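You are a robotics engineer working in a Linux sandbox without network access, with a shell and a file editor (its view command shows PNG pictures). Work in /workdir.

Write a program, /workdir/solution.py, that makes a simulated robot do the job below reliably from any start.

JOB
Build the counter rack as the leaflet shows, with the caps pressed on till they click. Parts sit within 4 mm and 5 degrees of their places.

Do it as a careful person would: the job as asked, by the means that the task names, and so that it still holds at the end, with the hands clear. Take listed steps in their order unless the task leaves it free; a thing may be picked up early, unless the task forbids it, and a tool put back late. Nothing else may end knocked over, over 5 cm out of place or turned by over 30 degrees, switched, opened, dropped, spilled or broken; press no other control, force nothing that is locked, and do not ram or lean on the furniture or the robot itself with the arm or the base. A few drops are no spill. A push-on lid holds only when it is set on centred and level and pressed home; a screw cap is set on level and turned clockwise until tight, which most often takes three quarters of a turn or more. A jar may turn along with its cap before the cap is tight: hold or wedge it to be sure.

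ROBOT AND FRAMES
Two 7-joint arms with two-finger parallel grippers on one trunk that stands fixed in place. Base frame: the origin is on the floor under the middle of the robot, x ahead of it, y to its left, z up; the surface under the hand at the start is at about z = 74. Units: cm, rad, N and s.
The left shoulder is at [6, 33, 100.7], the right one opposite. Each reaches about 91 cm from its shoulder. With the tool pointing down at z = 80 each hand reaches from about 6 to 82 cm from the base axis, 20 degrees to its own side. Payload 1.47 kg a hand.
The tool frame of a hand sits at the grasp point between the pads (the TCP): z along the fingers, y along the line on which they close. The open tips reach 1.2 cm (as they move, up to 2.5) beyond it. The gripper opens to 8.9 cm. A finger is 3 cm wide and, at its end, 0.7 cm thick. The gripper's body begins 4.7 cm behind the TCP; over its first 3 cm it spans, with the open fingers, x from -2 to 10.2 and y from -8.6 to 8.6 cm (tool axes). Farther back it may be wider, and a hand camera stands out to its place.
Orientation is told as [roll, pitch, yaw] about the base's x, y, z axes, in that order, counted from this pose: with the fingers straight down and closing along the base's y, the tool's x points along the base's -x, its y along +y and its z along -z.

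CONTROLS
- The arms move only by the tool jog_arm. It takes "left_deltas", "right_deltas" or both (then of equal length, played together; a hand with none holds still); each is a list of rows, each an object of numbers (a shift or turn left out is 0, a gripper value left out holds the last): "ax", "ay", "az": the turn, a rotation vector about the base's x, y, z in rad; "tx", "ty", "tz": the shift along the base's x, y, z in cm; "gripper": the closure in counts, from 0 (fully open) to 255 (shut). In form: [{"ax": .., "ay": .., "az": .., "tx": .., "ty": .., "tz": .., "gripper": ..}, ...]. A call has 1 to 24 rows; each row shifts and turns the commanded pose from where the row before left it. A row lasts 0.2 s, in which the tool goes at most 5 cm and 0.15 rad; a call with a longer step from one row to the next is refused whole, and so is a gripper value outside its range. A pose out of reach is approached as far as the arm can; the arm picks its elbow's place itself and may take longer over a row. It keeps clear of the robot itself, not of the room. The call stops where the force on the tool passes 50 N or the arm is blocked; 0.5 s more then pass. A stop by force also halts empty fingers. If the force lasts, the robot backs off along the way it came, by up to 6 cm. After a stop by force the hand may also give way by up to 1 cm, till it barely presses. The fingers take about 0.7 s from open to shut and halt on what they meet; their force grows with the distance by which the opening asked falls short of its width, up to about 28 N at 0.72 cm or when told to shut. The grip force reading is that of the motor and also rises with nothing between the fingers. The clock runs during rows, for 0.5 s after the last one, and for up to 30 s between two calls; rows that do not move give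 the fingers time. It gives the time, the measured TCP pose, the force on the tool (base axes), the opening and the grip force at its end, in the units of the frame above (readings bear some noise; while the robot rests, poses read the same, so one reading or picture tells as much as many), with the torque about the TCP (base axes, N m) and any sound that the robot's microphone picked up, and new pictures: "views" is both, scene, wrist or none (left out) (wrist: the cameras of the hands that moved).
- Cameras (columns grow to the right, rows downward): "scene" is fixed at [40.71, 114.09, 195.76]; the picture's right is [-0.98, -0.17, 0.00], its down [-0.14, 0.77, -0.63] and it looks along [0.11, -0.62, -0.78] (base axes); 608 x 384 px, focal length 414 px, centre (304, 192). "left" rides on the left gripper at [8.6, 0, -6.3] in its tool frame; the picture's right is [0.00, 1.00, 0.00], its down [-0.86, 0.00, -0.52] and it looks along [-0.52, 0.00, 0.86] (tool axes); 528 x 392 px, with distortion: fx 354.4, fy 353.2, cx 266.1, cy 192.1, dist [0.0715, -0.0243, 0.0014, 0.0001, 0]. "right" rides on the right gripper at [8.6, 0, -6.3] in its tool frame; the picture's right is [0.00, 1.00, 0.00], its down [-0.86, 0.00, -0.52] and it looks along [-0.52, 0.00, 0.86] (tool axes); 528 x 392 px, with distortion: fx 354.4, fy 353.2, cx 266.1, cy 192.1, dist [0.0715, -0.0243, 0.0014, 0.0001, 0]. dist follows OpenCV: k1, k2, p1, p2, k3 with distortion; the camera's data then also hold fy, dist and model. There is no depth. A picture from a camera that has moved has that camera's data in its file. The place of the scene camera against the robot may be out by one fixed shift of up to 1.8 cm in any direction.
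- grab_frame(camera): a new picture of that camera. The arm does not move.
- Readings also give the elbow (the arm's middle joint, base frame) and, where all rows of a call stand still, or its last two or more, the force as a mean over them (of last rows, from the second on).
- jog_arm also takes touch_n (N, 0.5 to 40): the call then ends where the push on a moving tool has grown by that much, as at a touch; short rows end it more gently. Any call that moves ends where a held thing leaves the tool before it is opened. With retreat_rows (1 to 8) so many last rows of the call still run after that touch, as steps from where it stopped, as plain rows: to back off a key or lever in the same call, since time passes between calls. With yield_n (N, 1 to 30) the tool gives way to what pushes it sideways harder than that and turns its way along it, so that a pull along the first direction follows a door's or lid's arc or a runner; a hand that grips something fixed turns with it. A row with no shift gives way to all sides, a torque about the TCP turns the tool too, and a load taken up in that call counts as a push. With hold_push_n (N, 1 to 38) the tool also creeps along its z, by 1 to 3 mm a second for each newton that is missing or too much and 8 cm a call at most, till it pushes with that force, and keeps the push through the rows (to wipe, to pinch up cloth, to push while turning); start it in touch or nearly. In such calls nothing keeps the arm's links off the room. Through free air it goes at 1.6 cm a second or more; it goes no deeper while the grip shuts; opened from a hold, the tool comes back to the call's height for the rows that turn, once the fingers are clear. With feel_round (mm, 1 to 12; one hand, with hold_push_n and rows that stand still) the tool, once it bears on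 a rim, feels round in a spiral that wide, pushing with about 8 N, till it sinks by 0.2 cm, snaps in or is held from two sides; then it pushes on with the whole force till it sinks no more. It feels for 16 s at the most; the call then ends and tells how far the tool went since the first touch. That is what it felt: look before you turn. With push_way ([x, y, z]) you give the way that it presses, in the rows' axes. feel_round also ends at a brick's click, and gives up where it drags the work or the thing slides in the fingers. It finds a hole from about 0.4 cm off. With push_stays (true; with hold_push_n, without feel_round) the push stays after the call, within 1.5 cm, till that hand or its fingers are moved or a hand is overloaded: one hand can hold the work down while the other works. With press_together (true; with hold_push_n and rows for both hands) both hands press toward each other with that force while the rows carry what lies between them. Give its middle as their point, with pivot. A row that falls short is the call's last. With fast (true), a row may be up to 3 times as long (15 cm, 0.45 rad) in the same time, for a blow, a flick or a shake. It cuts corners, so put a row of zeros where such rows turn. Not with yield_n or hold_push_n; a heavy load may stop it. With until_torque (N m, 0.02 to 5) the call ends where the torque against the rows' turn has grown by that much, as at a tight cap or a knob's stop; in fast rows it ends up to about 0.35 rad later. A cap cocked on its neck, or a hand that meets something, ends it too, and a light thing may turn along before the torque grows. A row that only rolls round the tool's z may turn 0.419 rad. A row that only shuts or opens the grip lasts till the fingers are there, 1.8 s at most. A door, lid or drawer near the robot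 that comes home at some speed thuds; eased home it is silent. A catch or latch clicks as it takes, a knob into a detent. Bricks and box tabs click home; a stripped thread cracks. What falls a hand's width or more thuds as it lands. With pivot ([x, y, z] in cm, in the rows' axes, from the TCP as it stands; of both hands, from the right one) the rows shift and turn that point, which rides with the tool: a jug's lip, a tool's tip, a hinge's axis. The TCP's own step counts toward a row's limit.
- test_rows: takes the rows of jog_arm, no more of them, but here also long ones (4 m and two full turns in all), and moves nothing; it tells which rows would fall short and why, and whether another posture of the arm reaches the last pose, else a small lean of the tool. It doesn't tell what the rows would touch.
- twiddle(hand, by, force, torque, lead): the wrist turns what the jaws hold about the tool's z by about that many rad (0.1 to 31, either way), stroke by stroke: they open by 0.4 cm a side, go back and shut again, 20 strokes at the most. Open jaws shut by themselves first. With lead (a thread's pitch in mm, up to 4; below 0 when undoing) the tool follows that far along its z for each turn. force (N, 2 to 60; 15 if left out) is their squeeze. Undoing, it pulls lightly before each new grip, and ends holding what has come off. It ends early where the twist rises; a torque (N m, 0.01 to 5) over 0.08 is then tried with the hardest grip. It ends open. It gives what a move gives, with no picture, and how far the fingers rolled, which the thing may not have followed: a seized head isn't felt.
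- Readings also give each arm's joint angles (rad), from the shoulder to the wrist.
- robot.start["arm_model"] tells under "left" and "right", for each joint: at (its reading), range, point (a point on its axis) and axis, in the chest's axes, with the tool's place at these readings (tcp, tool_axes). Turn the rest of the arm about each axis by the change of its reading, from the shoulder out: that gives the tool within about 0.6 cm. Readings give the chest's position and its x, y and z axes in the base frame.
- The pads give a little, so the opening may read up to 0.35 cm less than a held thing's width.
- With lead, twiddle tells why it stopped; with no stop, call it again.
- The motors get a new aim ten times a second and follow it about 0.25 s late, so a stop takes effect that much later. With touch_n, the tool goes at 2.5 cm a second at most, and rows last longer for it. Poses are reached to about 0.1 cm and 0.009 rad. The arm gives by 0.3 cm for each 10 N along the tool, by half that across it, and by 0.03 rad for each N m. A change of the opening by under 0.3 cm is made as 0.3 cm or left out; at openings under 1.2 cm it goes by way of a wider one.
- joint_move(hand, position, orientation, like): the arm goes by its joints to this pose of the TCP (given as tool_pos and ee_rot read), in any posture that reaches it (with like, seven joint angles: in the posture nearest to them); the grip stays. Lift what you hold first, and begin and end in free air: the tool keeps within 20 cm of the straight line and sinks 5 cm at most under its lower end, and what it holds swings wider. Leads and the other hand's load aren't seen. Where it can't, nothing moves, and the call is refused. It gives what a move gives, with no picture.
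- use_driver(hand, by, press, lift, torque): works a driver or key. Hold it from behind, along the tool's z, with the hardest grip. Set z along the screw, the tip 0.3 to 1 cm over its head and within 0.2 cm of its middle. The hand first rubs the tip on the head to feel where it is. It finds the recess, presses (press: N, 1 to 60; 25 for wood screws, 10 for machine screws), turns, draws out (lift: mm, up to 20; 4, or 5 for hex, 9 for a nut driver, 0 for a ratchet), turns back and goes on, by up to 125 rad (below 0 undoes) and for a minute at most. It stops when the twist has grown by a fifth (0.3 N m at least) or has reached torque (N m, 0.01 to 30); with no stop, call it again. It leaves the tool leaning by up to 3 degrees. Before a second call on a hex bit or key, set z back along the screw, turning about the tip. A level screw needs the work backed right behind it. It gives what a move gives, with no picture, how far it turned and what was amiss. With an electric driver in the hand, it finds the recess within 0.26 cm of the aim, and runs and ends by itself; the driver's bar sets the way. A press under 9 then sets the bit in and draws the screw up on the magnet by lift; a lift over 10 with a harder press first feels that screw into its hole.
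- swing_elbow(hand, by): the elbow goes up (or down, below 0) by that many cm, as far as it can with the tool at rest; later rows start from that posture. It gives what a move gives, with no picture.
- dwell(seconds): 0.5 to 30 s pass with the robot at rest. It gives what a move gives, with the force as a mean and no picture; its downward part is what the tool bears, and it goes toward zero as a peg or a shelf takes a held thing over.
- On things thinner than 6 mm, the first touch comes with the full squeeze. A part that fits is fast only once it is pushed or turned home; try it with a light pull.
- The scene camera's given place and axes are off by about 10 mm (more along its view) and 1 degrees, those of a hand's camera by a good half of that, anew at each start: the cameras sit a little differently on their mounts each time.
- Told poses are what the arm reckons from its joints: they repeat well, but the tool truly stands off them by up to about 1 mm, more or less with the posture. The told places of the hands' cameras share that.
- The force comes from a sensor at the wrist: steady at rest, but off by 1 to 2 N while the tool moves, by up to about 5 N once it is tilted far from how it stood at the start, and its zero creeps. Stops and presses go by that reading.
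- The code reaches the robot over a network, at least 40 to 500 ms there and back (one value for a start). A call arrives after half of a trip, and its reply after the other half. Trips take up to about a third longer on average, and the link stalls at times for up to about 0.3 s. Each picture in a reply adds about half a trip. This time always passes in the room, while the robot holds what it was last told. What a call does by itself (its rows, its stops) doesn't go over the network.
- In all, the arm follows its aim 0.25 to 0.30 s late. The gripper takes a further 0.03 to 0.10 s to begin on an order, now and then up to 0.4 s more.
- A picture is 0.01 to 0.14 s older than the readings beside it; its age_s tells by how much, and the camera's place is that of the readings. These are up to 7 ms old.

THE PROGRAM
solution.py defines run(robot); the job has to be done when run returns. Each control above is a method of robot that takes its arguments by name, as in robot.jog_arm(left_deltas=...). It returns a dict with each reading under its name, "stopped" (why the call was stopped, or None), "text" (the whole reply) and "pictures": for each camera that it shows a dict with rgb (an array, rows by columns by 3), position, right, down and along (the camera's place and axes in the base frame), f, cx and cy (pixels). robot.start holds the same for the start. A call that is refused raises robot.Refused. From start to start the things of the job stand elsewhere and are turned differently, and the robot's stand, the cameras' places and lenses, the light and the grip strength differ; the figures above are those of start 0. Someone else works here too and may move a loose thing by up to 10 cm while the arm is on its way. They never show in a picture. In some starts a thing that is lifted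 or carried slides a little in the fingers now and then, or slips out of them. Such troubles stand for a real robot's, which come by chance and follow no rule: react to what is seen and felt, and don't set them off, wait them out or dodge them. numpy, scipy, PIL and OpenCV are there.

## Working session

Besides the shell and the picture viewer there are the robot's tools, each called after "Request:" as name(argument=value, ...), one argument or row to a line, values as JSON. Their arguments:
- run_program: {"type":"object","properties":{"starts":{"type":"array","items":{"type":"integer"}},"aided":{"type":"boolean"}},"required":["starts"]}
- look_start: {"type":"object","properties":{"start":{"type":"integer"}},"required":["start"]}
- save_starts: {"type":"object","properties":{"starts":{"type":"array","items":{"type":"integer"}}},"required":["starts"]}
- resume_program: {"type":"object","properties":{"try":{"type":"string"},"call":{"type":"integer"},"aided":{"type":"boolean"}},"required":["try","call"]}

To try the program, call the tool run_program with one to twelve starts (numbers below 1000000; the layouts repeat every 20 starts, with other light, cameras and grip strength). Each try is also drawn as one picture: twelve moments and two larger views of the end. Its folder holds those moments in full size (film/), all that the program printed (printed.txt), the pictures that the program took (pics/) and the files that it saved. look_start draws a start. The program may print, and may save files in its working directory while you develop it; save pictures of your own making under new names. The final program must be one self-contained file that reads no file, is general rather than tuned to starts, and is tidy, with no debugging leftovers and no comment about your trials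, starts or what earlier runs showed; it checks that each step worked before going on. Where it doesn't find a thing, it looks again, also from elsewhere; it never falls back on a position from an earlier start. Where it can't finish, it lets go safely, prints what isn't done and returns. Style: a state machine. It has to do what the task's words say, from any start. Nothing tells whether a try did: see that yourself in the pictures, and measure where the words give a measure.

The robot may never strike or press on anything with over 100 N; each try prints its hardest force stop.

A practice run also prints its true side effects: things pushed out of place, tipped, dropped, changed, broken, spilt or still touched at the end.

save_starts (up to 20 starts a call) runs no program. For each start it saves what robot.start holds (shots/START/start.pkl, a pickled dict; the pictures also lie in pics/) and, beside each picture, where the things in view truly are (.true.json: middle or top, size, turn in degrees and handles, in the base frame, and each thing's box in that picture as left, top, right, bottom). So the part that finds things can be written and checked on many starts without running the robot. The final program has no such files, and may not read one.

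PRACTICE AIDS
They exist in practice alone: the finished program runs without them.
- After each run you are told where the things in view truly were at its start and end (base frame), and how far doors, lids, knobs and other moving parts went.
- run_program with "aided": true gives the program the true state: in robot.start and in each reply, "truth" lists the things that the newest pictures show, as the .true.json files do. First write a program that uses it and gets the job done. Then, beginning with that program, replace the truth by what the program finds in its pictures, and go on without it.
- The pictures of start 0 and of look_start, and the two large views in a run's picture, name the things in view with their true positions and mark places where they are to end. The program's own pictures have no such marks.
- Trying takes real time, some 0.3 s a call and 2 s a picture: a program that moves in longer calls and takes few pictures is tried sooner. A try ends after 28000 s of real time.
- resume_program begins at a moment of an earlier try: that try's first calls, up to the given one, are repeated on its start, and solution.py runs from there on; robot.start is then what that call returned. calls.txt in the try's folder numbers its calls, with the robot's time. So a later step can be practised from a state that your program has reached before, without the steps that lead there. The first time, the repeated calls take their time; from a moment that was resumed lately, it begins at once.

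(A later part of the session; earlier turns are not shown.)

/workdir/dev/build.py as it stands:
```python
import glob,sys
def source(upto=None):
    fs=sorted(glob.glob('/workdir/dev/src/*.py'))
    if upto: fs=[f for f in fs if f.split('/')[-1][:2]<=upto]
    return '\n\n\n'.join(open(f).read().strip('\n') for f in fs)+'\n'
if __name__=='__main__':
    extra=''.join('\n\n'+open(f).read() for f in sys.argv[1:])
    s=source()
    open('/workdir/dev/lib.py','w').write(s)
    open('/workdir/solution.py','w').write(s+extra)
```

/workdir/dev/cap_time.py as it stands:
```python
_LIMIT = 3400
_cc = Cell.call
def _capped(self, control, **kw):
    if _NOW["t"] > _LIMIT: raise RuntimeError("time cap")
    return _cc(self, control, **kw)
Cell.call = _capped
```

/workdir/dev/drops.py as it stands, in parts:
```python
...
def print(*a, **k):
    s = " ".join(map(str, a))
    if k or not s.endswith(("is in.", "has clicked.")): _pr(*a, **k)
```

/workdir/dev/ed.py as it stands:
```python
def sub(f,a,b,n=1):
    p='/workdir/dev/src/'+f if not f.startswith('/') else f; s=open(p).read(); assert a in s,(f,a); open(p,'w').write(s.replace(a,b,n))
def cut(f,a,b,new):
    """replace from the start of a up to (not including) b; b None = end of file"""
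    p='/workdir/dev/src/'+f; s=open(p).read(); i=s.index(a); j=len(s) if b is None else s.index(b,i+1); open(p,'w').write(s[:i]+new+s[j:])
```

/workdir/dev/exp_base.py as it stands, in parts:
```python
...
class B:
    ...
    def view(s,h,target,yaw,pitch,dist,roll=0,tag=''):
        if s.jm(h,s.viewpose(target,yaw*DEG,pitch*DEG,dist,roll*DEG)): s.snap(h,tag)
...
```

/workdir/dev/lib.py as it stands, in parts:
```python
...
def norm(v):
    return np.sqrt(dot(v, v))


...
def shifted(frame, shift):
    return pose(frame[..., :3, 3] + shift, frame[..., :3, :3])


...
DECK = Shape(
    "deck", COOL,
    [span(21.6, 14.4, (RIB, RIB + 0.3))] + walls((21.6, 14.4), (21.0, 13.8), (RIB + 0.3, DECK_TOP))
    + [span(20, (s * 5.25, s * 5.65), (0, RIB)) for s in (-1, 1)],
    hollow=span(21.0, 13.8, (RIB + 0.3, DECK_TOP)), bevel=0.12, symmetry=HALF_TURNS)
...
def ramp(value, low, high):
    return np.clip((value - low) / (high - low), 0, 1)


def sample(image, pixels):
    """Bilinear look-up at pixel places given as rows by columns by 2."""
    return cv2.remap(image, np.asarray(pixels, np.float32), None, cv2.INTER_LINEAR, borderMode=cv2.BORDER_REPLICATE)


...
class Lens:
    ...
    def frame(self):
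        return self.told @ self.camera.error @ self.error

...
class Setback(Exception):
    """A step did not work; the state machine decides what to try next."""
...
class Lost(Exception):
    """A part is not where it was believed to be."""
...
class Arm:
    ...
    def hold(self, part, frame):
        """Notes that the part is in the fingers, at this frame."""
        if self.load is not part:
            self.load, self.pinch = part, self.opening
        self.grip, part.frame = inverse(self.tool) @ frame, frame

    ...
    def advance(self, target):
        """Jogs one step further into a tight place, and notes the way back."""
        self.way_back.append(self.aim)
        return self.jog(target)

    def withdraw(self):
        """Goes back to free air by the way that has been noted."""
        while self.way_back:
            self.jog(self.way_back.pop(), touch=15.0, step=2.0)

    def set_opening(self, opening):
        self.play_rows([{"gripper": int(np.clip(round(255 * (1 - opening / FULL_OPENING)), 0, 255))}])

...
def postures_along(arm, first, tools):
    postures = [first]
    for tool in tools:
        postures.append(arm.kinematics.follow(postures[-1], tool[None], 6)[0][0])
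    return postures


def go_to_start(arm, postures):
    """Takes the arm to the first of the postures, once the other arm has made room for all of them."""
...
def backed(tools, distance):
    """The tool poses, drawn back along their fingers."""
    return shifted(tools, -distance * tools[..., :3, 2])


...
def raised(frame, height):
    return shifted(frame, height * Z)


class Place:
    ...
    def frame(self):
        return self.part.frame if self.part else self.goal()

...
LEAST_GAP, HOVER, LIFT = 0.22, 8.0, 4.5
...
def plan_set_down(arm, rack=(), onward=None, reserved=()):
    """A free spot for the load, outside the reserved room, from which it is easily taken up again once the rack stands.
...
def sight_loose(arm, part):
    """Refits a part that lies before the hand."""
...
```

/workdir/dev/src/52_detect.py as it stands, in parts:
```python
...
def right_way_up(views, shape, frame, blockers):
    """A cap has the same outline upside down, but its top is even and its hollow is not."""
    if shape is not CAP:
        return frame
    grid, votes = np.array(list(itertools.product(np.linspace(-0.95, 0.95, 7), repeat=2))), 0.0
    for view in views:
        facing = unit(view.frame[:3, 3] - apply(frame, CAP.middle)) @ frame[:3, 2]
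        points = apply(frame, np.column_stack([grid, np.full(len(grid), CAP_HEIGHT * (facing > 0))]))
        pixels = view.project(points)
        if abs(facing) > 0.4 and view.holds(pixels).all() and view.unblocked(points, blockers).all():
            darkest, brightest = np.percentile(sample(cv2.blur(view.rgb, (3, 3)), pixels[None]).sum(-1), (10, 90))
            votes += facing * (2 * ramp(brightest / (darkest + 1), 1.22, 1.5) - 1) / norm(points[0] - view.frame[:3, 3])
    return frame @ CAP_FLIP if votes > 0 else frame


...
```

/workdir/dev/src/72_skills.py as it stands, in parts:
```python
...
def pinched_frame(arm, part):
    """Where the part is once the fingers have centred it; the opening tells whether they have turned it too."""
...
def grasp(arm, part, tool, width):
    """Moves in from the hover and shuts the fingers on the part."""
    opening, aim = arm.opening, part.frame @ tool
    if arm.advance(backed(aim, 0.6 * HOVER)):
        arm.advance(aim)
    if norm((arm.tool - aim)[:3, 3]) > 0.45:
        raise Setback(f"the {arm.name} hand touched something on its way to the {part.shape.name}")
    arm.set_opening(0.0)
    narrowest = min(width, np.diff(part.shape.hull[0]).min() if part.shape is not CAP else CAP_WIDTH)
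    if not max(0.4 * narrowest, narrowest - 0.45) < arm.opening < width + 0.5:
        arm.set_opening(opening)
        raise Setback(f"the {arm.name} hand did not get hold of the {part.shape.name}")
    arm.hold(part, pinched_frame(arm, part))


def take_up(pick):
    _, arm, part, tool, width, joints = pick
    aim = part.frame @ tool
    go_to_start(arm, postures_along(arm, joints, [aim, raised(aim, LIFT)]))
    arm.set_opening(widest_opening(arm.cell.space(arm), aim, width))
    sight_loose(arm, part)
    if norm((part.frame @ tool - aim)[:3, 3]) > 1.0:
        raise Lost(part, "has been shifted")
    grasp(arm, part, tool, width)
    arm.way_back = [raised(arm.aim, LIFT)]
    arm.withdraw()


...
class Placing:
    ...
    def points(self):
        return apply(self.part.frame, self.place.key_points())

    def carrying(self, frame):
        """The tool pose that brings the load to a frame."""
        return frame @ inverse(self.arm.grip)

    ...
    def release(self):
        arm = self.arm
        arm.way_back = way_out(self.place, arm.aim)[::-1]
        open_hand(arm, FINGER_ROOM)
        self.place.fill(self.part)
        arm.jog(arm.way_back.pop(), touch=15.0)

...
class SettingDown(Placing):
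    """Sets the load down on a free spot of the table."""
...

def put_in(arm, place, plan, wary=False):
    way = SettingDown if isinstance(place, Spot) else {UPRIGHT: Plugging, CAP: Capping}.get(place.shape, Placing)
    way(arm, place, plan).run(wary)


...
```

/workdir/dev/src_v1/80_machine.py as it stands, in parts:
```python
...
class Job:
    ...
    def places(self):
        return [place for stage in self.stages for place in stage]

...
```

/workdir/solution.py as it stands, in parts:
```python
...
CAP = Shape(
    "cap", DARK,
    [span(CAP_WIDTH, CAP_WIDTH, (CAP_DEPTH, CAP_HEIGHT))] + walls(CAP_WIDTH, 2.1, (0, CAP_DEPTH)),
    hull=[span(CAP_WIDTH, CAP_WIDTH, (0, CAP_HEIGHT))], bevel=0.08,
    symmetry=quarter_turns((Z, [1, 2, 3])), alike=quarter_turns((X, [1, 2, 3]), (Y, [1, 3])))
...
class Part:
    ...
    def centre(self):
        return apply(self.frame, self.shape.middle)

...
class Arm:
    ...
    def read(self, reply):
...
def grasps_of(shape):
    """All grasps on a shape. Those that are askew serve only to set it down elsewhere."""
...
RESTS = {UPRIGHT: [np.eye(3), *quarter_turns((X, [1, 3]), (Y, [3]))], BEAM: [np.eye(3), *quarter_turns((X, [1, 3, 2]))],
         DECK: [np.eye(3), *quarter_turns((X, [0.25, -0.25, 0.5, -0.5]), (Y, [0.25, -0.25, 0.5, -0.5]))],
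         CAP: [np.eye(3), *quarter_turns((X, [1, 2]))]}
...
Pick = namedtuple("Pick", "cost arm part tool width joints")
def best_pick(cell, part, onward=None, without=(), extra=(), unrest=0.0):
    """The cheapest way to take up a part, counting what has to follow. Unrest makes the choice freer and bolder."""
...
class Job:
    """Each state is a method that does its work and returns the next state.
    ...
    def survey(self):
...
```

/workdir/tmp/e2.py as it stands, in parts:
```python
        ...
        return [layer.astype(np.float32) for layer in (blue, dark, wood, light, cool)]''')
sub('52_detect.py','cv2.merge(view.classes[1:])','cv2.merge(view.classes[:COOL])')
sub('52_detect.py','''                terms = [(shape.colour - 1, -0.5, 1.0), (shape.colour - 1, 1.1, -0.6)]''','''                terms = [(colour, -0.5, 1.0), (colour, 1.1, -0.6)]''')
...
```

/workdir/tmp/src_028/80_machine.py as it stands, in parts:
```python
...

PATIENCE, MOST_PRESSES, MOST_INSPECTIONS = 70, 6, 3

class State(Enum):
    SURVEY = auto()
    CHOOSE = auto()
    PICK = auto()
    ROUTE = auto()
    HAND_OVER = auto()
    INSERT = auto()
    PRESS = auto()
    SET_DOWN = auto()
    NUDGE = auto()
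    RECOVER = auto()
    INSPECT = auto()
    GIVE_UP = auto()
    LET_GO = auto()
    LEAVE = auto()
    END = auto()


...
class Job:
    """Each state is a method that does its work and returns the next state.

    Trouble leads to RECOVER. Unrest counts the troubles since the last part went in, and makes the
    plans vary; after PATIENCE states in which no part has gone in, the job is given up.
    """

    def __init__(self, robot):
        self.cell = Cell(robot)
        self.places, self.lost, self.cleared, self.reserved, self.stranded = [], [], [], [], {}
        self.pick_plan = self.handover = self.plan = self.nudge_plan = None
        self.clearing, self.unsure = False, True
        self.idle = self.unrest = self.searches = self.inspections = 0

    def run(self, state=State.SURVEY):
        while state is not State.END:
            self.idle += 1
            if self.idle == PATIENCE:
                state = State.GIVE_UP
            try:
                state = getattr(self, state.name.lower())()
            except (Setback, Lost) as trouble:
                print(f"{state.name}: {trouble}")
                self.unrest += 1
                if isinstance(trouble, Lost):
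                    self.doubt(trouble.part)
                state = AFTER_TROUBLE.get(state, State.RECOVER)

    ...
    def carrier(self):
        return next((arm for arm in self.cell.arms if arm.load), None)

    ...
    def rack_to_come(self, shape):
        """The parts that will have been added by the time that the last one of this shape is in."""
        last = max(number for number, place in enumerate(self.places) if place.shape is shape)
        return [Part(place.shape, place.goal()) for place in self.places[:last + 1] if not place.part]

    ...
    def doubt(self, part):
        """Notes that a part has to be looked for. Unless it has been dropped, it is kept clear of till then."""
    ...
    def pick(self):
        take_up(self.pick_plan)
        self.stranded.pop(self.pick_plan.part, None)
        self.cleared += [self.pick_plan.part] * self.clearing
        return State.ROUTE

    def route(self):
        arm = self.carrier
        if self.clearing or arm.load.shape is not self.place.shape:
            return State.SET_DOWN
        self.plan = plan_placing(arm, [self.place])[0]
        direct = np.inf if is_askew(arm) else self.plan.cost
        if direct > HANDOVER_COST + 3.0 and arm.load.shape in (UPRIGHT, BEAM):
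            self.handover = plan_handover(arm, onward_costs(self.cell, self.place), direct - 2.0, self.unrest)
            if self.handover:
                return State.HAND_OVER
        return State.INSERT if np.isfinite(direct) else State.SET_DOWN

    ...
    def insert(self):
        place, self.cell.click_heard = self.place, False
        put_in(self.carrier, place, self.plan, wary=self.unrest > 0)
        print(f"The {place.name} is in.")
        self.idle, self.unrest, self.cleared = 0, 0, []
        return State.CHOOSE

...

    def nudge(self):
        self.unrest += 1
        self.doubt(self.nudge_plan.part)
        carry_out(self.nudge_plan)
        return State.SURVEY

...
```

```bash
cd /workdir && python3 - <<'E'
import sys; sys.path.insert(0,'dev')
from ed import *
sub('52_detect.py','''    """A cap has the same outline upside down, but its top is even and its hollow is not."""''','''    """A cap has the same outline upside down, but its top is evenly shaded and its hollow is not."""''')
sub('52_detect.py','''            darkest, brightest = np.percentile(sample(cv2.blur(view.rgb, (3, 3)), pixels[None]).sum(-1), (10, 90))
            votes += facing * (2 * ramp(brightest / (darkest + 1), 1.22, 1.5) - 1) / norm(points[0] - view.frame[:3, 3])
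''','''            tones = sample(cv2.blur(view.rgb, (3, 3)), pixels[None]).sum(-1)[0]
            darkest, brightest = np.percentile(tones - grid @ np.linalg.lstsq(grid, tones, rcond=None)[0], (10, 90))
            votes += facing * (2 * ramp((brightest - darkest) / (tones.mean() + 1), 0.2, 0.45) - 1) / norm(points[0] - view.frame[:3, 3])
''')
sub('72_skills.py','''    sight_loose(arm, part)
    if norm((part.frame @ tool - aim)[:3, 3]) > 1.0:
        raise Lost(part, "has been shifted")
''','''    centre = part.centre
    sight_loose(arm, part)
    if norm((part.frame @ tool - aim)[:3, 3]) > 1.0:
        if norm(part.centre - centre) < 0.4:
            raise Setback(f"the {part.shape.name} lies another way round than it seemed")
        raise Lost(part, "has been shifted")
''')
sub('72_skills.py','''    """Moves in from the hover and shuts the fingers on the part."""
    opening, aim = arm.opening, part.frame @ tool
    if arm.advance(backed(aim, 0.6 * HOVER)):
        arm.advance(aim)
    if norm((arm.tool - aim)[:3, 3]) > 0.45:
        raise Setback(f"the {arm.name} hand touched something on its way to the {part.shape.name}")
    arm.set_opening(0.0)
''','''    """Moves in from the hover and shuts the fingers on the part. A deck that is met early may lie on something small."""
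    opening, aim = arm.opening, part.frame @ tool
    if arm.advance(backed(aim, 0.6 * HOVER)):
        arm.advance(aim)
    short = (arm.tool - aim)[:3, 3]
    if norm(short) > (2.2 if part.shape is DECK else 0.45):
        raise Setback(f"the {arm.name} hand touched something on its way to the {part.shape.name}")
    arm.set_opening(0.0)
''')
sub('72_skills.py','''    arm.hold(part, pinched_frame(arm, part))
''','''    if norm(short) > 0.45:
        part.frame = shifted(part.frame, short)
    arm.hold(part, pinched_frame(arm, part))
''')
sub('72_skills.py','''def put_in(arm''','''def unload(arm, spot, plan):
    """Lowers a load that cannot be made out in the fingers until it touches, and lets it go."""
    placing = SettingDown(arm, spot, plan)
    high = postures_along(arm, plan.joints, [raised(placing.planned[0], 5.0), raised(placing.planned[0], 10.0)])
    go_to_start(arm, [high[-1], *placing.postures])
    arm.advance(placing.carrying(raised(placing.end, -3.0)))
    placing.release()
    arm.withdraw()


def put_in(arm''')
sub('80_machine.py','PATIENCE, MOST_PRESSES, MOST_INSPECTIONS = 70, 6, 3','PATIENCE, MOST_FUMBLES, MOST_PRESSES, MOST_INSPECTIONS = 90, 5, 6, 3')
sub('80_machine.py','''    NUDGE = auto()
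''','''    UNLOAD = auto()
    NUDGE = auto()
''')
sub('80_machine.py','''    Trouble leads to RECOVER. Unrest counts the troubles since the last part went in, and makes the
    plans vary; after PATIENCE states in which no part has gone in, the job is given up.
''','''    Trouble leads to RECOVER. Unrest counts the troubles since the last part went in, and makes the
    plans vary; fumbles count those since the load was picked up. After PATIENCE states in which no
    part has gone in, the job is given up.
''')
sub('80_machine.py','self.idle = self.unrest = self.searches = self.inspections = 0','self.idle = self.unrest = self.fumbles = self.searches = self.inspections = 0')
sub('80_machine.py','''                self.unrest += 1
                if isinstance''','''                self.unrest += 1
                self.fumbles += 1
                if isinstance''')
sub('80_machine.py','''        take_up(self.pick_plan)
''','''        self.fumbles = 0
        take_up(self.pick_plan)
''')
sub('80_machine.py','''        arm = self.carrier
        if self.clearing or''','''        arm = self.carrier
        if self.fumbles >= MOST_FUMBLES:
            return State.UNLOAD
        if self.clearing or''')
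sub('80_machine.py','''        self.idle, self.unrest, self.cleared = 0, 0, []
''','''        self.idle, self.unrest, self.searches, self.cleared = 0, 0, 0, []
''')
sub('80_machine.py','''    def nudge(self):''','''    def unload(self):
        arm, part = self.carrier, self.carrier.load
        unload(arm, *plan_set_down(arm, self.rack_to_come(part.shape)))
        self.doubt(part)
        return State.SURVEY

    def nudge(self):''')
E
python3 dev/build.py dev/log.py dev/cap_time.py; grep -a -h "stock" runs/02[68]_*/log.txt | grep -a -o "c\[[^]]*\]\[[^]]*\]" | head; cat tmp/flip_test.py; cat dev/src/74_nudges.py
```

```text
c[83.3 -8.4 75.4][1. 0. 0.]
c[ 58.8 -36.7  75.4][-0. -1. -0.]
c[49.2 20.9 75.4][-1. -0. -0.]
c[49.2 20.9 75.4][-1. -0.  0.]
c[51.8 21.5 74.9][-0.  0. -1.]
def run(robot):
    job = Job(robot); cell = job.cell
    job.survey()
    def decks(): return sorted(job.loose(DECK), key=lambda p: p.centre[1])
    for attempt in range(2):
        deck = decks()[0]
        if deck.frame[2, 2] > 0.9:
            take_up(best_pick(cell, deck))
            keep, drops = RESTS[DECK], Spot.drops
            RESTS[DECK] = [turn(s * a * DEG * X) for a in (118, 110, 103) for s in (1, -1)]
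            bp = best_pick; globals()["best_pick"] = lambda *a, **k: Pick(0, *[None] * 5)
            rest = Shape.resting; Shape.resting = lambda self, f, h: rest(self, f, h + 4.0)
            try: spot, plan = plan_set_down(job.carrier)
            finally: RESTS[DECK] = keep; globals()["best_pick"] = bp; Shape.resting = rest
            arm = job.carrier; pl = SettingDown(arm, spot, plan)
            try:
                go_to_start(arm, pl.postures); arm.jog(pl.carrying(spot.rest))
                arm.way_back = [backed(arm.aim, 10)]; arm.let_go(4.0); arm.withdraw()
            except Lost as e: print(e)
            job.doubt(deck); job.strike_off([deck]); job.survey()
        for k in range(3):
            deck = min(decks(), key=lambda p: p.frame[2, 2]); print("deck", deck.centre, deck.frame[:3, 2])
            if deck.frame[2, 2] > 0.9: break
            state = job.free_up([deck]); print(state)
            if state is not State.NUDGE: return
            try: job.nudge()
            except (Lost, Setback) as e: print(e); job.recover()
            job.survey()
# --------------------------------------------------------------------------------------
# Nudging a part that cannot be taken up as it lies
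# --------------------------------------------------------------------------------------

Nudge = namedtuple("Nudge", "cost skill arm part path joints")
DRAG_FORCE, RIB_WIDTH, RIB_OPENING = 7.0, 0.4, 3.0


def best_nudge(cell, skill, part, paths, width, costs):
    """The cheapest arm and path of the hand; each path begins with the hover and the touch."""
    nudges = []
    for arm in cell.arms:
        reach = judge(arm, cell.space(arm, [part], postures=()), paths, np.full(len(paths), width), 1)
        best = np.argmin(reach.costs + costs)
        nudges.append(Nudge(reach.costs[best] + costs[best], skill, arm, part, paths[best], reach.joints[best]))
    return min(nudges, key=lambda nudge: nudge.cost)


def holds(part):
    """Points on the part's upper side, each with the way to the end that would trail behind it, if any."""
    shape = part.shape
    length = np.diff(shape.bounds).max() * part.frame[:3, np.argmax(np.diff(shape.bounds))]
    for share in (0.0, -0.38, 0.38) if shape in (UPRIGHT, BEAM) else (0.0,):
        line = part.centre + share * length + np.outer(np.arange(13, -3, -0.1), Z)
        inside = shape.contains(apply(inverse(part.frame), line))
        if inside.any():
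            yield line[inside.argmax()], -2.3 * share * length * (1, 1, 0)


def dragged(frame, point, tail, shifts):
    """For each shift of the point, the frames that a thing passes through as its tail trails behind."""
    tails, frames = np.tile(tail, (len(shifts), 1)), []
    for share in np.linspace(0.1, 1, 10):
        tails = norm(tail) * unit(tails - 0.1 * shifts)
        rotations = turn(np.outer(np.arctan2(cross(tail, tails)[:, 2], tails @ tail), Z))
        frames.append(pose(point + share * shifts - rotations @ point, rotations) @ frame)
    return np.array(frames)


def awkwardness(cell, part, frames, rack):
    """How hard the part would be to get at in each of the frames: hemmed in, or far off for any grasp from above."""
    tools = grasps_of(part.shape).tools
    at, shoulders = part.frame @ tools, np.array([arm.kinematics.shoulder for arm in cell.arms])
    tools = tools[(at[:, 2, 2] < -0.45) & (np.abs(at[:, 2, 1]) < 0.8)]
    wrists = backed(tools, -cell.arms[0].kinematics.wrist_in_tool[2])[:, :3, 3]
    far = np.array([cdist(apply(frame, wrists), shoulders).min(initial=100.0) for frame in frames])
    room = body_gaps(frames, solid(pose(), part.shape.hull), cell.space(cell.arms[0], [part], rack, postures=()).things)
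    return 0.6 * np.maximum(far - 52.0, 0.0) - room


def plan_drags(cell, part, rack, unrest):
    """Ways to drag the part along under the finger tips, up to the first one after which it can be taken up.

    A cap is borne on behind its middle, or it would tip over.
    """
    shifts = np.concatenate([distance * heading(np.arange(0, 360, 15) * DEG) for distance in (4.0, 8.0, 13.0, 19.0)])
    body, things = solid(pose(), part.shape.hull), cell.space(cell.arms[0], [part], postures=()).things
    least_gap, options = min(body_gaps(part.frame[None], body, things)[0], 0.0) - 0.5, []
    for point, tail in holds(part):
        ways = dragged(part.frame, point, tail, shifts)
        centres = ways[-1, :, :3] @ np.r_[part.shape.middle, 1.0]
        free = np.all([body_gaps(frames, body, things) > least_gap for frames in ways], 0)
        free &= (centres[:, 0] > 42) & (np.abs(centres[:, 1]) < 58)
        costs = awkwardness(cell, part, ways[-1], rack) + 0.1 * norm(shifts) + 0.5 * unrest * cell.random.random(len(shifts))
        points = point - 0.7 * (part.shape is CAP) * unit(shifts)
        options += [(costs[k], points[k], shifts[k], ways[-1, k]) for k in np.nonzero(free)[0]]
    tips, lean_costs = finger_tip_poses()
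    for cost, point, shift, frame in sorted(options, key=lambda option: option[0])[:60]:
        tools = shifted(tips, point + 0.3 * Z)
        on_the_part = body_gaps(raised(tools, 1.0), hand_solid(0.0), solid(*part.blocker)) < 0.1
        paths = np.stack([backed(raised(tools, 1.0), 5.0), tools, shifted(tools, shift), shifted(tools, shift + 4 * Z)], 1)
        nudge = best_nudge(cell, drag, part, paths, 0.0, np.where(on_the_part, np.inf, cost + 0.5 * lean_costs))
        if np.isfinite(nudge.cost) and np.isfinite(best_pick(cell, Part(part.shape, frame), None, [part]).cost):
            yield nudge
            return
        yield nudge._replace(cost=nudge.cost + SET_DOWN_COST)


def plan_tippings(cell, part):
    """Ways to raise a deck that lies upside down by one rib, so far that it falls back the right way up."""
    things, bottom = cell.space(cell.arms[0], [part], postures=()).things, apply(part.frame, DECK.corners)[:, 2].min()
    for side, yaw in itertools.product((-1, 1), np.array([0, -45, 45, -90, 90]) * DEG):
        outward, frames = side * part.frame[:3, 1], []
        for share in np.linspace(0, 1, 11):
            tipped = shifted(turned(part.frame, share * 100 * DEG * cross(outward, Z), part.centre), 7.0 * share * outward)
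            frames.append(DECK.resting(turned(tipped, share ** 2 * yaw * Z, part.centre), bottom))
        fallen = turned(part.frame @ DECK_FLIP, yaw * Z, part.centre)
        if body_gaps(np.array([*frames[2:], fallen]), solid(pose(), DECK.hull), things).min() > 0.0:
            ribs = pinches(DECK, [(0, side * 5.45, RIB / 2)], Y, RIB_WIDTH, (0.18, -0.1, -0.35), angles=range(135, 226, 15))
            arcs = np.array(frames) @ ribs.tools[:, None]
            paths = np.concatenate([backed(arcs[:, :1], HOVER), arcs, shifted(arcs[:, -1:], -10.0 * turn(yaw * Z) @ outward)], 1)
            yield best_nudge(cell, tip_over, part, paths, RIB_OPENING, 4 * ribs.costs + abs(yaw))


def plan_nudge(cell, part, rack, unrest):
    """The best nudge, or None."""
    tippings = plan_tippings(cell, part) if part.shape is DECK and part.frame[2, 2] < -0.9 else ()
    for nudges in (tippings, plan_drags(cell, part, rack, unrest)):
        if possible := [nudge for nudge in nudges if np.isfinite(nudge.cost)]:
            return min(possible, key=lambda nudge: nudge.cost)
    return None


def drag(arm, part, path):
    """Bears on the part with the shut finger tips and draws it along."""
    _, touch, end, over = path
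    arm.set_opening(0.0)
    if not arm.advance(raised(touch, 1.0)) or arm.advance(raised(touch, -1.3)):
        raise Lost(part, "was not felt where it was seen")
    arm.press_down(DRAG_FORCE, difference(touch, end)[0])
    arm.way_back = [raised(arm.aim, over[2, 3] - end[2, 3])]


def tip_over(arm, part, path):
    """Raises the deck by its rib until it leans on the hand, and draws the hand away."""
    in_part = inverse(part.frame) @ path
    arm.set_opening(RIB_OPENING)
    sight_loose(arm, part)
    _, touch, *arc, away = part.frame @ in_part
    grasp(arm, part, inverse(part.frame) @ touch, RIB_WIDTH)
    arm.way_back = []
    all(arm.jog(tool, touch=12.0) for tool in arc)
    arm.way_back = [shifted(arm.aim, difference(arc[-1], away)[0])]
    arm.let_go(RIB_OPENING)


def carry_out(nudge):
    _, skill, arm, part, path, joints = nudge
    go_to_start(arm, postures_along(arm, joints, path[1:]))
    skill(arm, part, path)
    arm.withdraw()
```

```bash
cd /workdir && python3 - <<'E'
import sys; sys.path.insert(0,'dev')
from ed import *
sub('74_nudges.py','part.frame[:3, np.argmax(np.diff(shape.bounds))]','part.frame[:3, shape.long_axis]')
E
cat > tmp/cap_test.py <<'E'
_plain_run = run
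def run(robot):
    job = Job(robot); cell = job.cell
    job.survey()
    # turn two caps upside down
    for cap in sorted(job.loose(CAP), key=lambda p: p.centre[0])[:2]:
        az = grasps_of(CAP).tools[:, 2, 2]
        for want, rest in (((az > -0.75) & (az < -0.6), 1), ((az > 0.45) & (az < 0.9), 2)):
            for attempt in range(6):
                keep, sd, bp = RESTS[CAP], set_down_costs, best_pick
                costs = np.where(want & ~grasps_of(CAP).askew, 0.0, np.inf)
                globals()["set_down_costs"] = lambda s: costs
                pick = bp(cell, cap, unrest=3.0 * attempt)
                globals()["set_down_costs"] = sd
                if not np.isfinite(pick.cost): break
                arm = pick.arm; state = (arm.tool, arm.joints, arm.opening, cap.frame)
                arm.joints, arm.opening, arm.tool = pick.joints, pick.width, cap.frame @ pick.tool; arm.hold(cap, cap.frame)
                RESTS[CAP] = [keep[rest]]; globals()["best_pick"] = lambda *a, **k: Pick(0, *[None] * 5)
                try: plan_set_down(arm); ok = True
                except Setback: ok = False
                arm.load = None; arm.tool, arm.joints, arm.opening, cap.frame = state
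                if ok:
                    try:
                        take_up(pick); put_in(arm, *plan_set_down(arm, job.rack_to_come(CAP)))
                    except (Setback, Lost) as e: print("flip:", e); arm.withdraw()
                RESTS[CAP] = keep; globals()["best_pick"] = bp
                if ok: break
        print("cap", cap.centre, cap.frame[:3, 2])
    good = [c for c in job.loose(CAP) if c.frame[2, 2] > 0.9]
    # blind unloading of a deck
    take_up(best_pick(cell, min(job.loose(DECK), key=lambda p: p.centre[1])))
    job.unload(); job.survey()
    loose = job.loose
    job.loose = lambda *s: [p for p in loose(*s) if p not in good or len(s) > 1]
    job.places = [job.places[0], job.places[3], job.places[-4], job.places[-1]]
    job.run(State.CHOOSE)
E
python3 dev/build.py dev/log.py dev/cap_time.py tmp/cap_test.py; python3 -c "import ast;ast.parse(open('solution.py').read())"
```

```text
(no output)
```

Request:
run_program(
  starts=[16,2],
  aided=true,
)

```text
start 16: the program crashed; ended at 356 s after 169 calls; force stops 0; side effects: none; picture: runs/029_start16/film.png
truly, at the start (base frame, cm): rack upright middle [86.8, 52.4, 84.7], turned 17.0 degrees; rack beam middle [65.4, -19.9, 75.1], turned 1.0 degrees; rack upright middle [68.7, 50.3, 84.7], turned 159.0 degrees; rack beam middle [70.6, -26.8, 75.1], turned 168.0 degrees; rack upright middle [33.2, 15.2, 84.7], turned -45.0 degrees; rack beam middle [39.2, -27.8, 75.1], turned 119.0 degrees; rack upright middle [58.0, 50.3, 84.7], turned -158.0 degrees; rack beam middle [65.7, -34.4, 75.1], turned -1.0 degrees; rack deck middle [64.9, 27.3, 75.4], turned 9.0 degrees; rack deck middle [66.7, -49.6, 75.4], turned 81.0 degrees; upright cap middle [82.8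, -1.8, 74.9], turned 134.0 degrees; upright cap middle [49.3, 24.8, 74.9], turned -9.0 degrees; upright cap middle [49.1, -0.8, 74.9], turned 104.0 degrees; upright cap middle [47.2, 11.1, 74.9], turned 70.0 degrees; rack plinth middle [66.0, 0.0, 75.9], turned -90.0 degrees; upright holder middle [65.5, 43.0, 75.5], turned -90.0 degrees
truly, at the end (base frame, cm): rack upright middle [86.8, 52.4, 84.7], turned 17.0 degrees; rack beam middle [65.4, -19.9, 75.1], turned 1.0 degrees; rack upright middle [68.7, 50.3, 84.7], turned 159.0 degrees; rack beam middle [70.6, -26.8, 75.1], turned 168.0 degrees; rack upright middle [33.2, 15.2, 84.7], turned -45.0 degrees; rack beam middle [39.2, -27.8, 75.1], turned 119.0 degrees; rack upright middle [58.0, 50.3, 84.7], turned -158.0 degrees; rack beam middle [65.7, -34.4, 75.1], turned -1.0 degrees; rack deck middle [64.9, 27.3, 75.4], turned 9.0 degrees; rack deck middle [57.3, -50.9, 75.4], turned 7.0 degrees; upright cap middle [82.8, -1.8, 74.9], turned 134.0 degrees; upright cap middle [49.3, 24.8, 74.9], turned -9.0 degrees; upright cap middle [38.2, 7.8, 75.3], turned 24.0 degrees; upright cap middle [41.0, 44.4, 74.9], turned 128.0 degrees
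cap [41.06 44.51 74.9 ] [-0. -0. -1.]
cap [38.21  8.   75.35] [ 0.4  -0.92  0.  ]
Traceback (most recent call last):
  File "solution.py", line 3228, in run
    job.run(State.CHOOSE)
    ~~~~~~~^^^^^^^^^^^^^^
  File "solution.py", line 2768, in run
    state = getattr(self, state.name.lower())()
  File "solution.py", line 3178, in g
    try: return f(self)
                ~^^^^^^
  File "solution.py", line 2938, in choose
    stranded = sorted(filter(self.is_stranded, self.loose(*RESTS)), key=lambda part: part in candidates)
  File "solution.py", line 2818, in is_stranded
    self.stranded[part] = not np.isfinite(best_pick(self.cell, part, None, gone, self.rack_to_come(part.shape)).cost)
                                                                                 ~~~~~~~~~~~~~~~~~^^^^^^^^^^^^
  File "solution.py", line 2807, in rack_to_come
    last = max(number for number, place in enumerate(self.places) if place.shape is shape)
ValueError: max() iterable argument is empty

start 2: the program crashed; ended at 404 s after 205 calls; force stops 0; side effects: none; picture: runs/029_start2/film.png
truly, at the start (base frame, cm): rack upright middle [82.3, 33.4, 84.7], turned -22.0 degrees; rack beam middle [66.3, -19.9, 75.1], turned 6.0 degrees; rack upright middle [47.9, 32.3, 84.7], turned -95.0 degrees; rack beam middle [36.1, -11.9, 75.1], turned -85.0 degrees; rack upright middle [79.5, 40.5, 84.7], turned 111.0 degrees; rack beam middle [65.1, -25.4, 75.1], turned -1.0 degrees; rack upright middle [58.0, 35.4, 77.8], turned 164.0 degrees; rack beam middle [55.5, -30.6, 75.1], turned -3.0 degrees; rack deck middle [64.9, 31.3, 75.4], turned -6.0 degrees; rack deck middle [45.7, -48.3, 75.4], turned 44.0 degrees; upright cap middle [42.3, 46.9, 74.9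], turned 127.0 degrees; upright cap middle [51.9, 4.3, 74.9], turned -161.0 degrees; upright cap middle [49.2, 14.0, 74.9], turned 159.0 degrees; upright cap middle [85.4, 9.3, 74.9], turned -180.0 degrees; rack plinth middle [66.0, 5.0, 75.9], turned -90.0 degrees
truly, at the end (base frame, cm): rack upright middle [82.3, 33.4, 84.7], turned -22.0 degrees; rack beam middle [66.3, -19.9, 75.1], turned 6.0 degrees; rack beam middle [36.1, -11.9, 75.1], turned -85.0 degrees; rack upright middle [79.5, 40.5, 84.7], turned 111.0 degrees; rack beam middle [65.1, -25.4, 75.1], turned -1.0 degrees; rack beam middle [55.5, -30.6, 75.1], turned -3.0 degrees; rack deck middle [49.6, -44.5, 75.4], turned -3.0 degrees; upright cap middle [85.4, 9.3, 74.9], turned -180.0 degrees
flip: the left hand did not get hold of the cap
cap [42.32 47.07 74.9 ] [-0. -0.  1.]
cap [46.19 21.48 74.9 ] [-0. -0. -1.]
Traceback (most recent call last):
  File "solution.py", line 3228, in run
    job.run(State.CHOOSE)
    ~~~~~~~^^^^^^^^^^^^^^
  File "solution.py", line 2768, in run
    state = getattr(self, state.name.lower())()
  File "solution.py", line 3178, in g
    try: return f(self)
                ~^^^^^^
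  File "solution.py", line 2938, in choose
    stranded = sorted(filter(self.is_stranded, self.loose(*RESTS)), key=lambda part: part in candidates)
  File "solution.py", line 2818, in is_stranded
    self.stranded[part] = not np.isfinite(best_pick(self.cell, part, None, gone, self.rack_to_come(part.shape)).cost)
                                                                                 ~~~~~~~~~~~~~~~~~^^^^^^^^^^^^
  File "solution.py", line 2807, in rack_to_come
    last = max(number for number, place in enumerate(self.places) if place.shape is shape)
ValueError: max() iterable argument is empty
```

```bash
cd /workdir && dev/sl 029_start2 24 140 170 "move " | head -60;  dev/sl 029_start2 150 205 170 "move " | head -30; sed -i 's/^    job.places = \[job/    job.is_stranded = lambda p: False; job.rack_to_come = lambda s: []\n    job.places = [job/' tmp/cap_test.py; python3 dev/build.py dev/log.py dev/cap_time.py tmp/cap_test.py
```

```text
27 stock [3, 27] d[45.8 -48.2 75.4] d[64.8 31.6 75.4] b[66.4 -19.8 75.1] b[55.6 -30.5 75.1] b[65.2 -25.2 75.1] b[36.1 -11.8 75.1] h[66. 49.6 75.5] l[89.7 -21.2 79.5][.8 0
27 pick left cap [42.19 47.21 74.9] cost 2.2 at [0 1.83 2.83] z [0 -.71 -.71] y [-1. 0 0] 2.7
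29 jog L G74 -> [37.66 53.15 82.49] F [.1 -.1 .1] op 6.34 
30 loose cap [.13 -.14 0] [0 0 -.6] sup .88 n 26 err [.02 .17 0] tilt .0/0
31 jog L [1.54 -1.91 -2.26 0 0 -.01] -> [39.2 51.24 80.2] F [-.3 -.2 .4] op 6.34 
32 jog L [2.02 -2.73 -3.39] -> [41.12 48.51 76.77] F [-.2 -.4 -.2] op 6.34 
33 jog L G255 -> [41.11 48.42 76.8] F [-.6 -.3 -.1] op .0 
34 jog L G73 -> [41.11 48.47 76.82] F [-.4 -.3 .4] op 6.41 
35 jog L [-2.02 2.73 3.39] -> [39.17 51.22 80.19] F [-.1 -.5 .5] op 6.41 
36 jog L [-1.54 1.91 2.26 0 0 .01] -> [37.54 53.15 82.5] F [.1 -.3 .5] op 6.41 
36 pick right cap [49.22 14.17 74.9] cost 2.5 at [0 1.83 2.83] z [0 -.71 -.71] y [-1. 0 0] 2.7
39 jog R G74 -> [42.2 16.71 82.41] F [-.1 .1 0] op 6.37 
40 loose cap [.04 .06 0] [0 0 -.4] sup .65 n 26 err [.06 .24 0] tilt .0/0
41 jog R [2.17 -.68 -2.26 0 0 -.01] -> [44.35 16.08 80.19] F [0 .1 -.1] op 6.37 
42 jog R [3.18 -1.2 -3.39] -> [47.58 14.83 76.69] F [.1 .1 .1] op 6.37 
43 jog R G255 -> [47.58 14.84 76.93] F [-.2 -.4 2.6] op 2.66 
44 jog R [0 0 4.5] -> [47.51 14.8 81.27] F [-.1 0 -.3] op 2.66 
44 put right table [44.1 -.65 75.35] cost 2.3 drop 1.0 z [.54 -.45 -.71]
49 jog L G212 -> [48.25 8.61 96.04] F [-.5 -.4 .2] op 1.48 
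53 load [50, 52] 53 [.06 .11 -.04] [0 0 0] sup .69 n 51
53 work [.09 .14 -.02] [0 -.1 -.1] err [0 .15 .04] tilt 90.0/90
54 jog R [-.05 -.18 .02] -> [41.86 .99 83.11] F [0 .3 0] op 2.66 
55 jog R [0 0 -4.5] -> [41.85 1.06 78.64] F [-.1 .1 0] op 2.66 
56 jog R [0 0 -.5] -> [41.82 1. 78.16] F [.2 .1 .1] op 2.66 
56 settle True height .01 -> .01 to end [0 .07 -.01] [.1 -.1 .1]
57 jog R G147 -> [41.82 1. 78.18] F [.2 .1 .2] op 3.71 
58 jog R [-4.32 3.63 5.67] -> [37.49 4.72 83.85] F [0 .1 -.2] op 3.71 
59 loose cap [.1 -.03 0] [0 0 .2] sup .79 n 26 err [.11 .2 .05] tilt 90.0/90
59 pick left cap [43.51 -.1 75.35] cost .8 at [0 1.54 .11] z [0 -.87 .5] y [1. 0 0] 2.7
77 jog L G74 -> [47.21 -3.2 83.85] F [-.1 -.1 0] op 6.37 
78 loose cap [-.11 -.15 0] [0 0 0] sup .77 n 29 err [0 .05 .05] tilt 90.0/90
79 jog L [-1.34 .87 -2.77] -> [45.84 -2.3 81.12] F [.5 -.5 .1] op 6.37 
80 jog L [-1.85 1.53 -4.16] -> [43.94 -.72 76.99] F [.1 -.7 .4] op 6.37 
81 jog L G255 -> [43.96 -.69 76.98] F [.3 -.6 .8] op 2.74 
82 jog L [0 0 4.5] -> [43.95 -.72 81.46] F [.3 -.5 -.3] op 2.74 
82 put left table [46.38 21.51 75.8] cost 2.7 drop 1.0 z [-.22 .84 -.5]
106 jog R G212 -> [34.22 12.39 87.03] F [0 .3 -.1] op 1.51 
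113 load [107, 112] 113 [.05 .29 .1] [.1 0 0] sup .56 n 29
113 work [.05 .29 .01] [-.4 .1 .1] err [.08 .35 .03] tilt .4/180
114 jog L [-.1 -.26 -.04 .01 0 0] -> [46.61 19.66 81.58] F [.1 -.4 0] op 2.74 
115 jog L [0 0 -4.5] -> [46.63 19.68 77.03] F [.3 -.6 -.4] op 2.74 
116 jog L [0 0 -.5] -> [46.71 19.68 76.57] F [.2 -1.1 .9] op 2.74 
116 settle True height .01 -> .01 to end [-.02 -.01 -.01] [0 .2 -.1]
117 jog L G145 -> [46.71 19.69 76.56] F [.1 -.8 0] op 3.85 
118 jog L [1.8 -6.71 3.97] -> [48.5 12.9 80.54] F [.2 -.7 .2] op 3.85 
119 loose cap [-.2 -.02 0] [0 0 4.3] sup .68 n 30 err [-.01 -.12 0] tilt .0/180
119 pick right deck [45.82 -48.21 75.4] cost 26.9 at [0 7.05 3.7] z [0 0 -1.] y [0 1. 0] .3
128 jog R G143 -> [40.87 -43.12 85.73] F [.3 .3 0] op 3.92 
129 loose deck [-.23 .16 0] [0 0 .1] sup .65 n 98 err [-.1 .25 0] tilt .0/0
130 jog R [-.24 .15 -3.2] -> [40.64 -43.02 82.53] F [.1 .1 .1] op 3.92 
131 jog R [0 0 -4.8] -> [40.68 -43.02 77.7] F [.1 .1 .2] op 3.92 
132 jog R G255 -> [40.69 -43.03 77.71] F [.2 .1 .3] op .29 
133 jog R [0 0 4.5] -> [40.6 -43.04 82.19] F [.1 .1 -2.5] op .29 
133 UNLOAD cpu 58
135 jog R [0 0 -19.] -> [49.83 -37.3 77.75] F [-.1 .4 -1.6] op .29 STOP stopped in row 17 (right han 
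136 jog R G215 -> [49.86 -37.3 77.68] F [.4 -.1 .9] op 1.4 
137 jog R [0 .02 8.] -> [49.79 -37.36 85.68] F [.2 .2 -.1] op 1.4 
137 SURVEY cpu 60
205 faint cap [42.32 47.07 74.9] [145, 147, 151, 156, 158, 161, 166, 171, 175, 181, 183, 189, 192, 200, 205] sup .00 n 100 GONE
205 stock [145, 205] d[49.6 -44.3 75.4] c[48.3 39.6 74.9]
```

Request:
run_program(
  starts=[16,2],
  aided=true,
)

```text
start 16: the program ran to its end; ended at 763 s after 383 calls; force stops 0; side effects: none; picture: runs/030_start16/film.png
truly, at the start (base frame, cm): rack upright middle [86.8, 52.4, 84.7], turned 17.0 degrees; rack beam middle [65.4, -19.9, 75.1], turned 1.0 degrees; rack upright middle [68.7, 50.3, 84.7], turned 159.0 degrees; rack beam middle [70.6, -26.8, 75.1], turned 168.0 degrees; rack upright middle [33.2, 15.2, 84.7], turned -45.0 degrees; rack beam middle [39.2, -27.8, 75.1], turned 119.0 degrees; rack upright middle [58.0, 50.3, 84.7], turned -158.0 degrees; rack beam middle [65.7, -34.4, 75.1], turned -1.0 degrees; rack deck middle [64.9, 27.3, 75.4], turned 9.0 degrees; rack deck middle [66.7, -49.6, 75.4], turned 81.0 degrees; upright cap middle [82.8, -1.8, 74.9], turned 134.0 degrees; upright cap middle [49.3, 24.8, 74.9], turned -9.0 degrees; upright cap middle [49.1, -0.8, 74.9], turned 104.0 degrees; upright cap middle [47.2, 11.1, 74.9], turned 70.0 degrees; rack plinth middle [66.0, 0.0, 75.9], turned -90.0 degrees; upright holder middle [65.5, 43.0, 75.5], turned -90.0 degrees
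truly, at the end (base frame, cm): rack upright middle [86.8, 52.4, 84.7], turned 17.0 degrees; rack beam middle [65.4, -19.9, 75.1], turned 1.0 degrees; rack upright middle [59.5, -12.8, 85.9], turned 90.0 degrees; rack beam middle [70.6, -26.8, 75.1], turned 168.0 degrees; rack upright middle [72.5, 12.8, 85.9], turned -90.0 degrees; rack beam middle [39.2, -27.8, 75.1], turned 119.0 degrees; rack upright middle [58.0, 50.3, 84.7], turned -158.0 degrees; rack beam middle [65.7, -34.4, 75.1], turned -1.0 degrees; rack deck middle [64.9, 27.3, 75.4], turned 9.0 degrees; rack deck middle [47.0, -51.5, 75.4], turned 10.0 degrees; upright cap middle [82.8, -1.8, 74.9], turned 134.0 degrees; upright cap middle [49.3, 24.8, 74.9], turned -9.0 degrees; upright cap middle [72.5, 13.5, 96.3], turned 90.0 degrees; upright cap middle [59.5, -13.5, 96.3], turned 90.0 degrees; upright holder middle [65.5, 43.0, 75.5], turned -90.0 degrees
cap [36.58 51.98 74.9 ] [ 0. -0. -1.]
cap [38.52  2.77 75.35] [ 0.19 -0.98  0.  ]
The far left upright is in.
The near right upright is in.
The cap of the far left upright is in.
The cap of the far left upright has clicked.
The cap of the near right upright is in.
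The cap of the near right upright has clicked.
The rack is built.

start 2: the program ran to its end; ended at 818 s after 413 calls; force stops 0; side effects: none; picture: runs/030_start2/film.png
truly, at the start (base frame, cm): rack upright middle [82.3, 33.4, 84.7], turned -22.0 degrees; rack beam middle [66.3, -19.9, 75.1], turned 6.0 degrees; rack upright middle [47.9, 32.3, 84.7], turned -95.0 degrees; rack beam middle [36.1, -11.9, 75.1], turned -85.0 degrees; rack upright middle [79.5, 40.5, 84.7], turned 111.0 degrees; rack beam middle [65.1, -25.4, 75.1], turned -1.0 degrees; rack upright middle [58.0, 35.4, 77.8], turned 164.0 degrees; rack beam middle [55.5, -30.6, 75.1], turned -3.0 degrees; rack deck middle [64.9, 31.3, 75.4], turned -6.0 degrees; rack deck middle [45.7, -48.3, 75.4], turned 44.0 degrees; upright cap middle [42.3, 46.9, 74.9], turned 127.0 degrees; upright cap middle [51.9, 4.3, 74.9], turned -161.0 degrees; upright cap middle [49.2, 14.0, 74.9], turned 159.0 degrees; upright cap middle [85.4, 9.3, 74.9], turned -180.0 degrees; rack plinth middle [66.0, 5.0, 75.9], turned -90.0 degrees
truly, at the end (base frame, cm): rack upright middle [82.3, 33.4, 84.7], turned -22.0 degrees; rack beam middle [66.3, -19.9, 75.1], turned 6.0 degrees; rack upright middle [72.5, 17.8, 85.9], turned -90.0 degrees; rack beam middle [36.1, -11.9, 75.1], turned -85.0 degrees; rack upright middle [59.5, -7.8, 85.9], turned 90.0 degrees; rack beam middle [65.1, -25.4, 75.1], turned -1.0 degrees; rack upright middle [58.0, 35.4, 77.8], turned 164.0 degrees; rack beam middle [55.5, -30.6, 75.1], turned -3.0 degrees; rack deck middle [64.9, 31.3, 75.4], turned -6.0 degrees; rack deck middle [58.0, -46.9, 75.4], turned 169.0 degrees; upright cap middle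 [72.5, 18.5, 96.3], turned 0.0 degrees; upright cap middle [50.8, -0.2, 75.3], turned -150.0 degrees; upright cap middle [59.5, -8.5, 96.3], turned -180.0 degrees; upright cap middle [85.4, 9.3, 74.9], turned -180.0 degrees; upright holder middle [65.9, 49.3, 75.5], turned -87.0 degrees
flip: the left hand did not get hold of the cap
cap [42.33 47.05 74.9 ] [0. 0. 1.]
flip: the cap has slid in the fingers
cap [46.42 21.62 80.93] [-0.23  0.87 -0.44]
The far left upright is in.
The near right upright is in.
PICK: the deck is no longer where it was
The cap of the far left upright is in.
The cap of the far left upright has clicked.
The cap of the near right upright is in.
The cap of the near right upright has clicked.
The rack is built.
```

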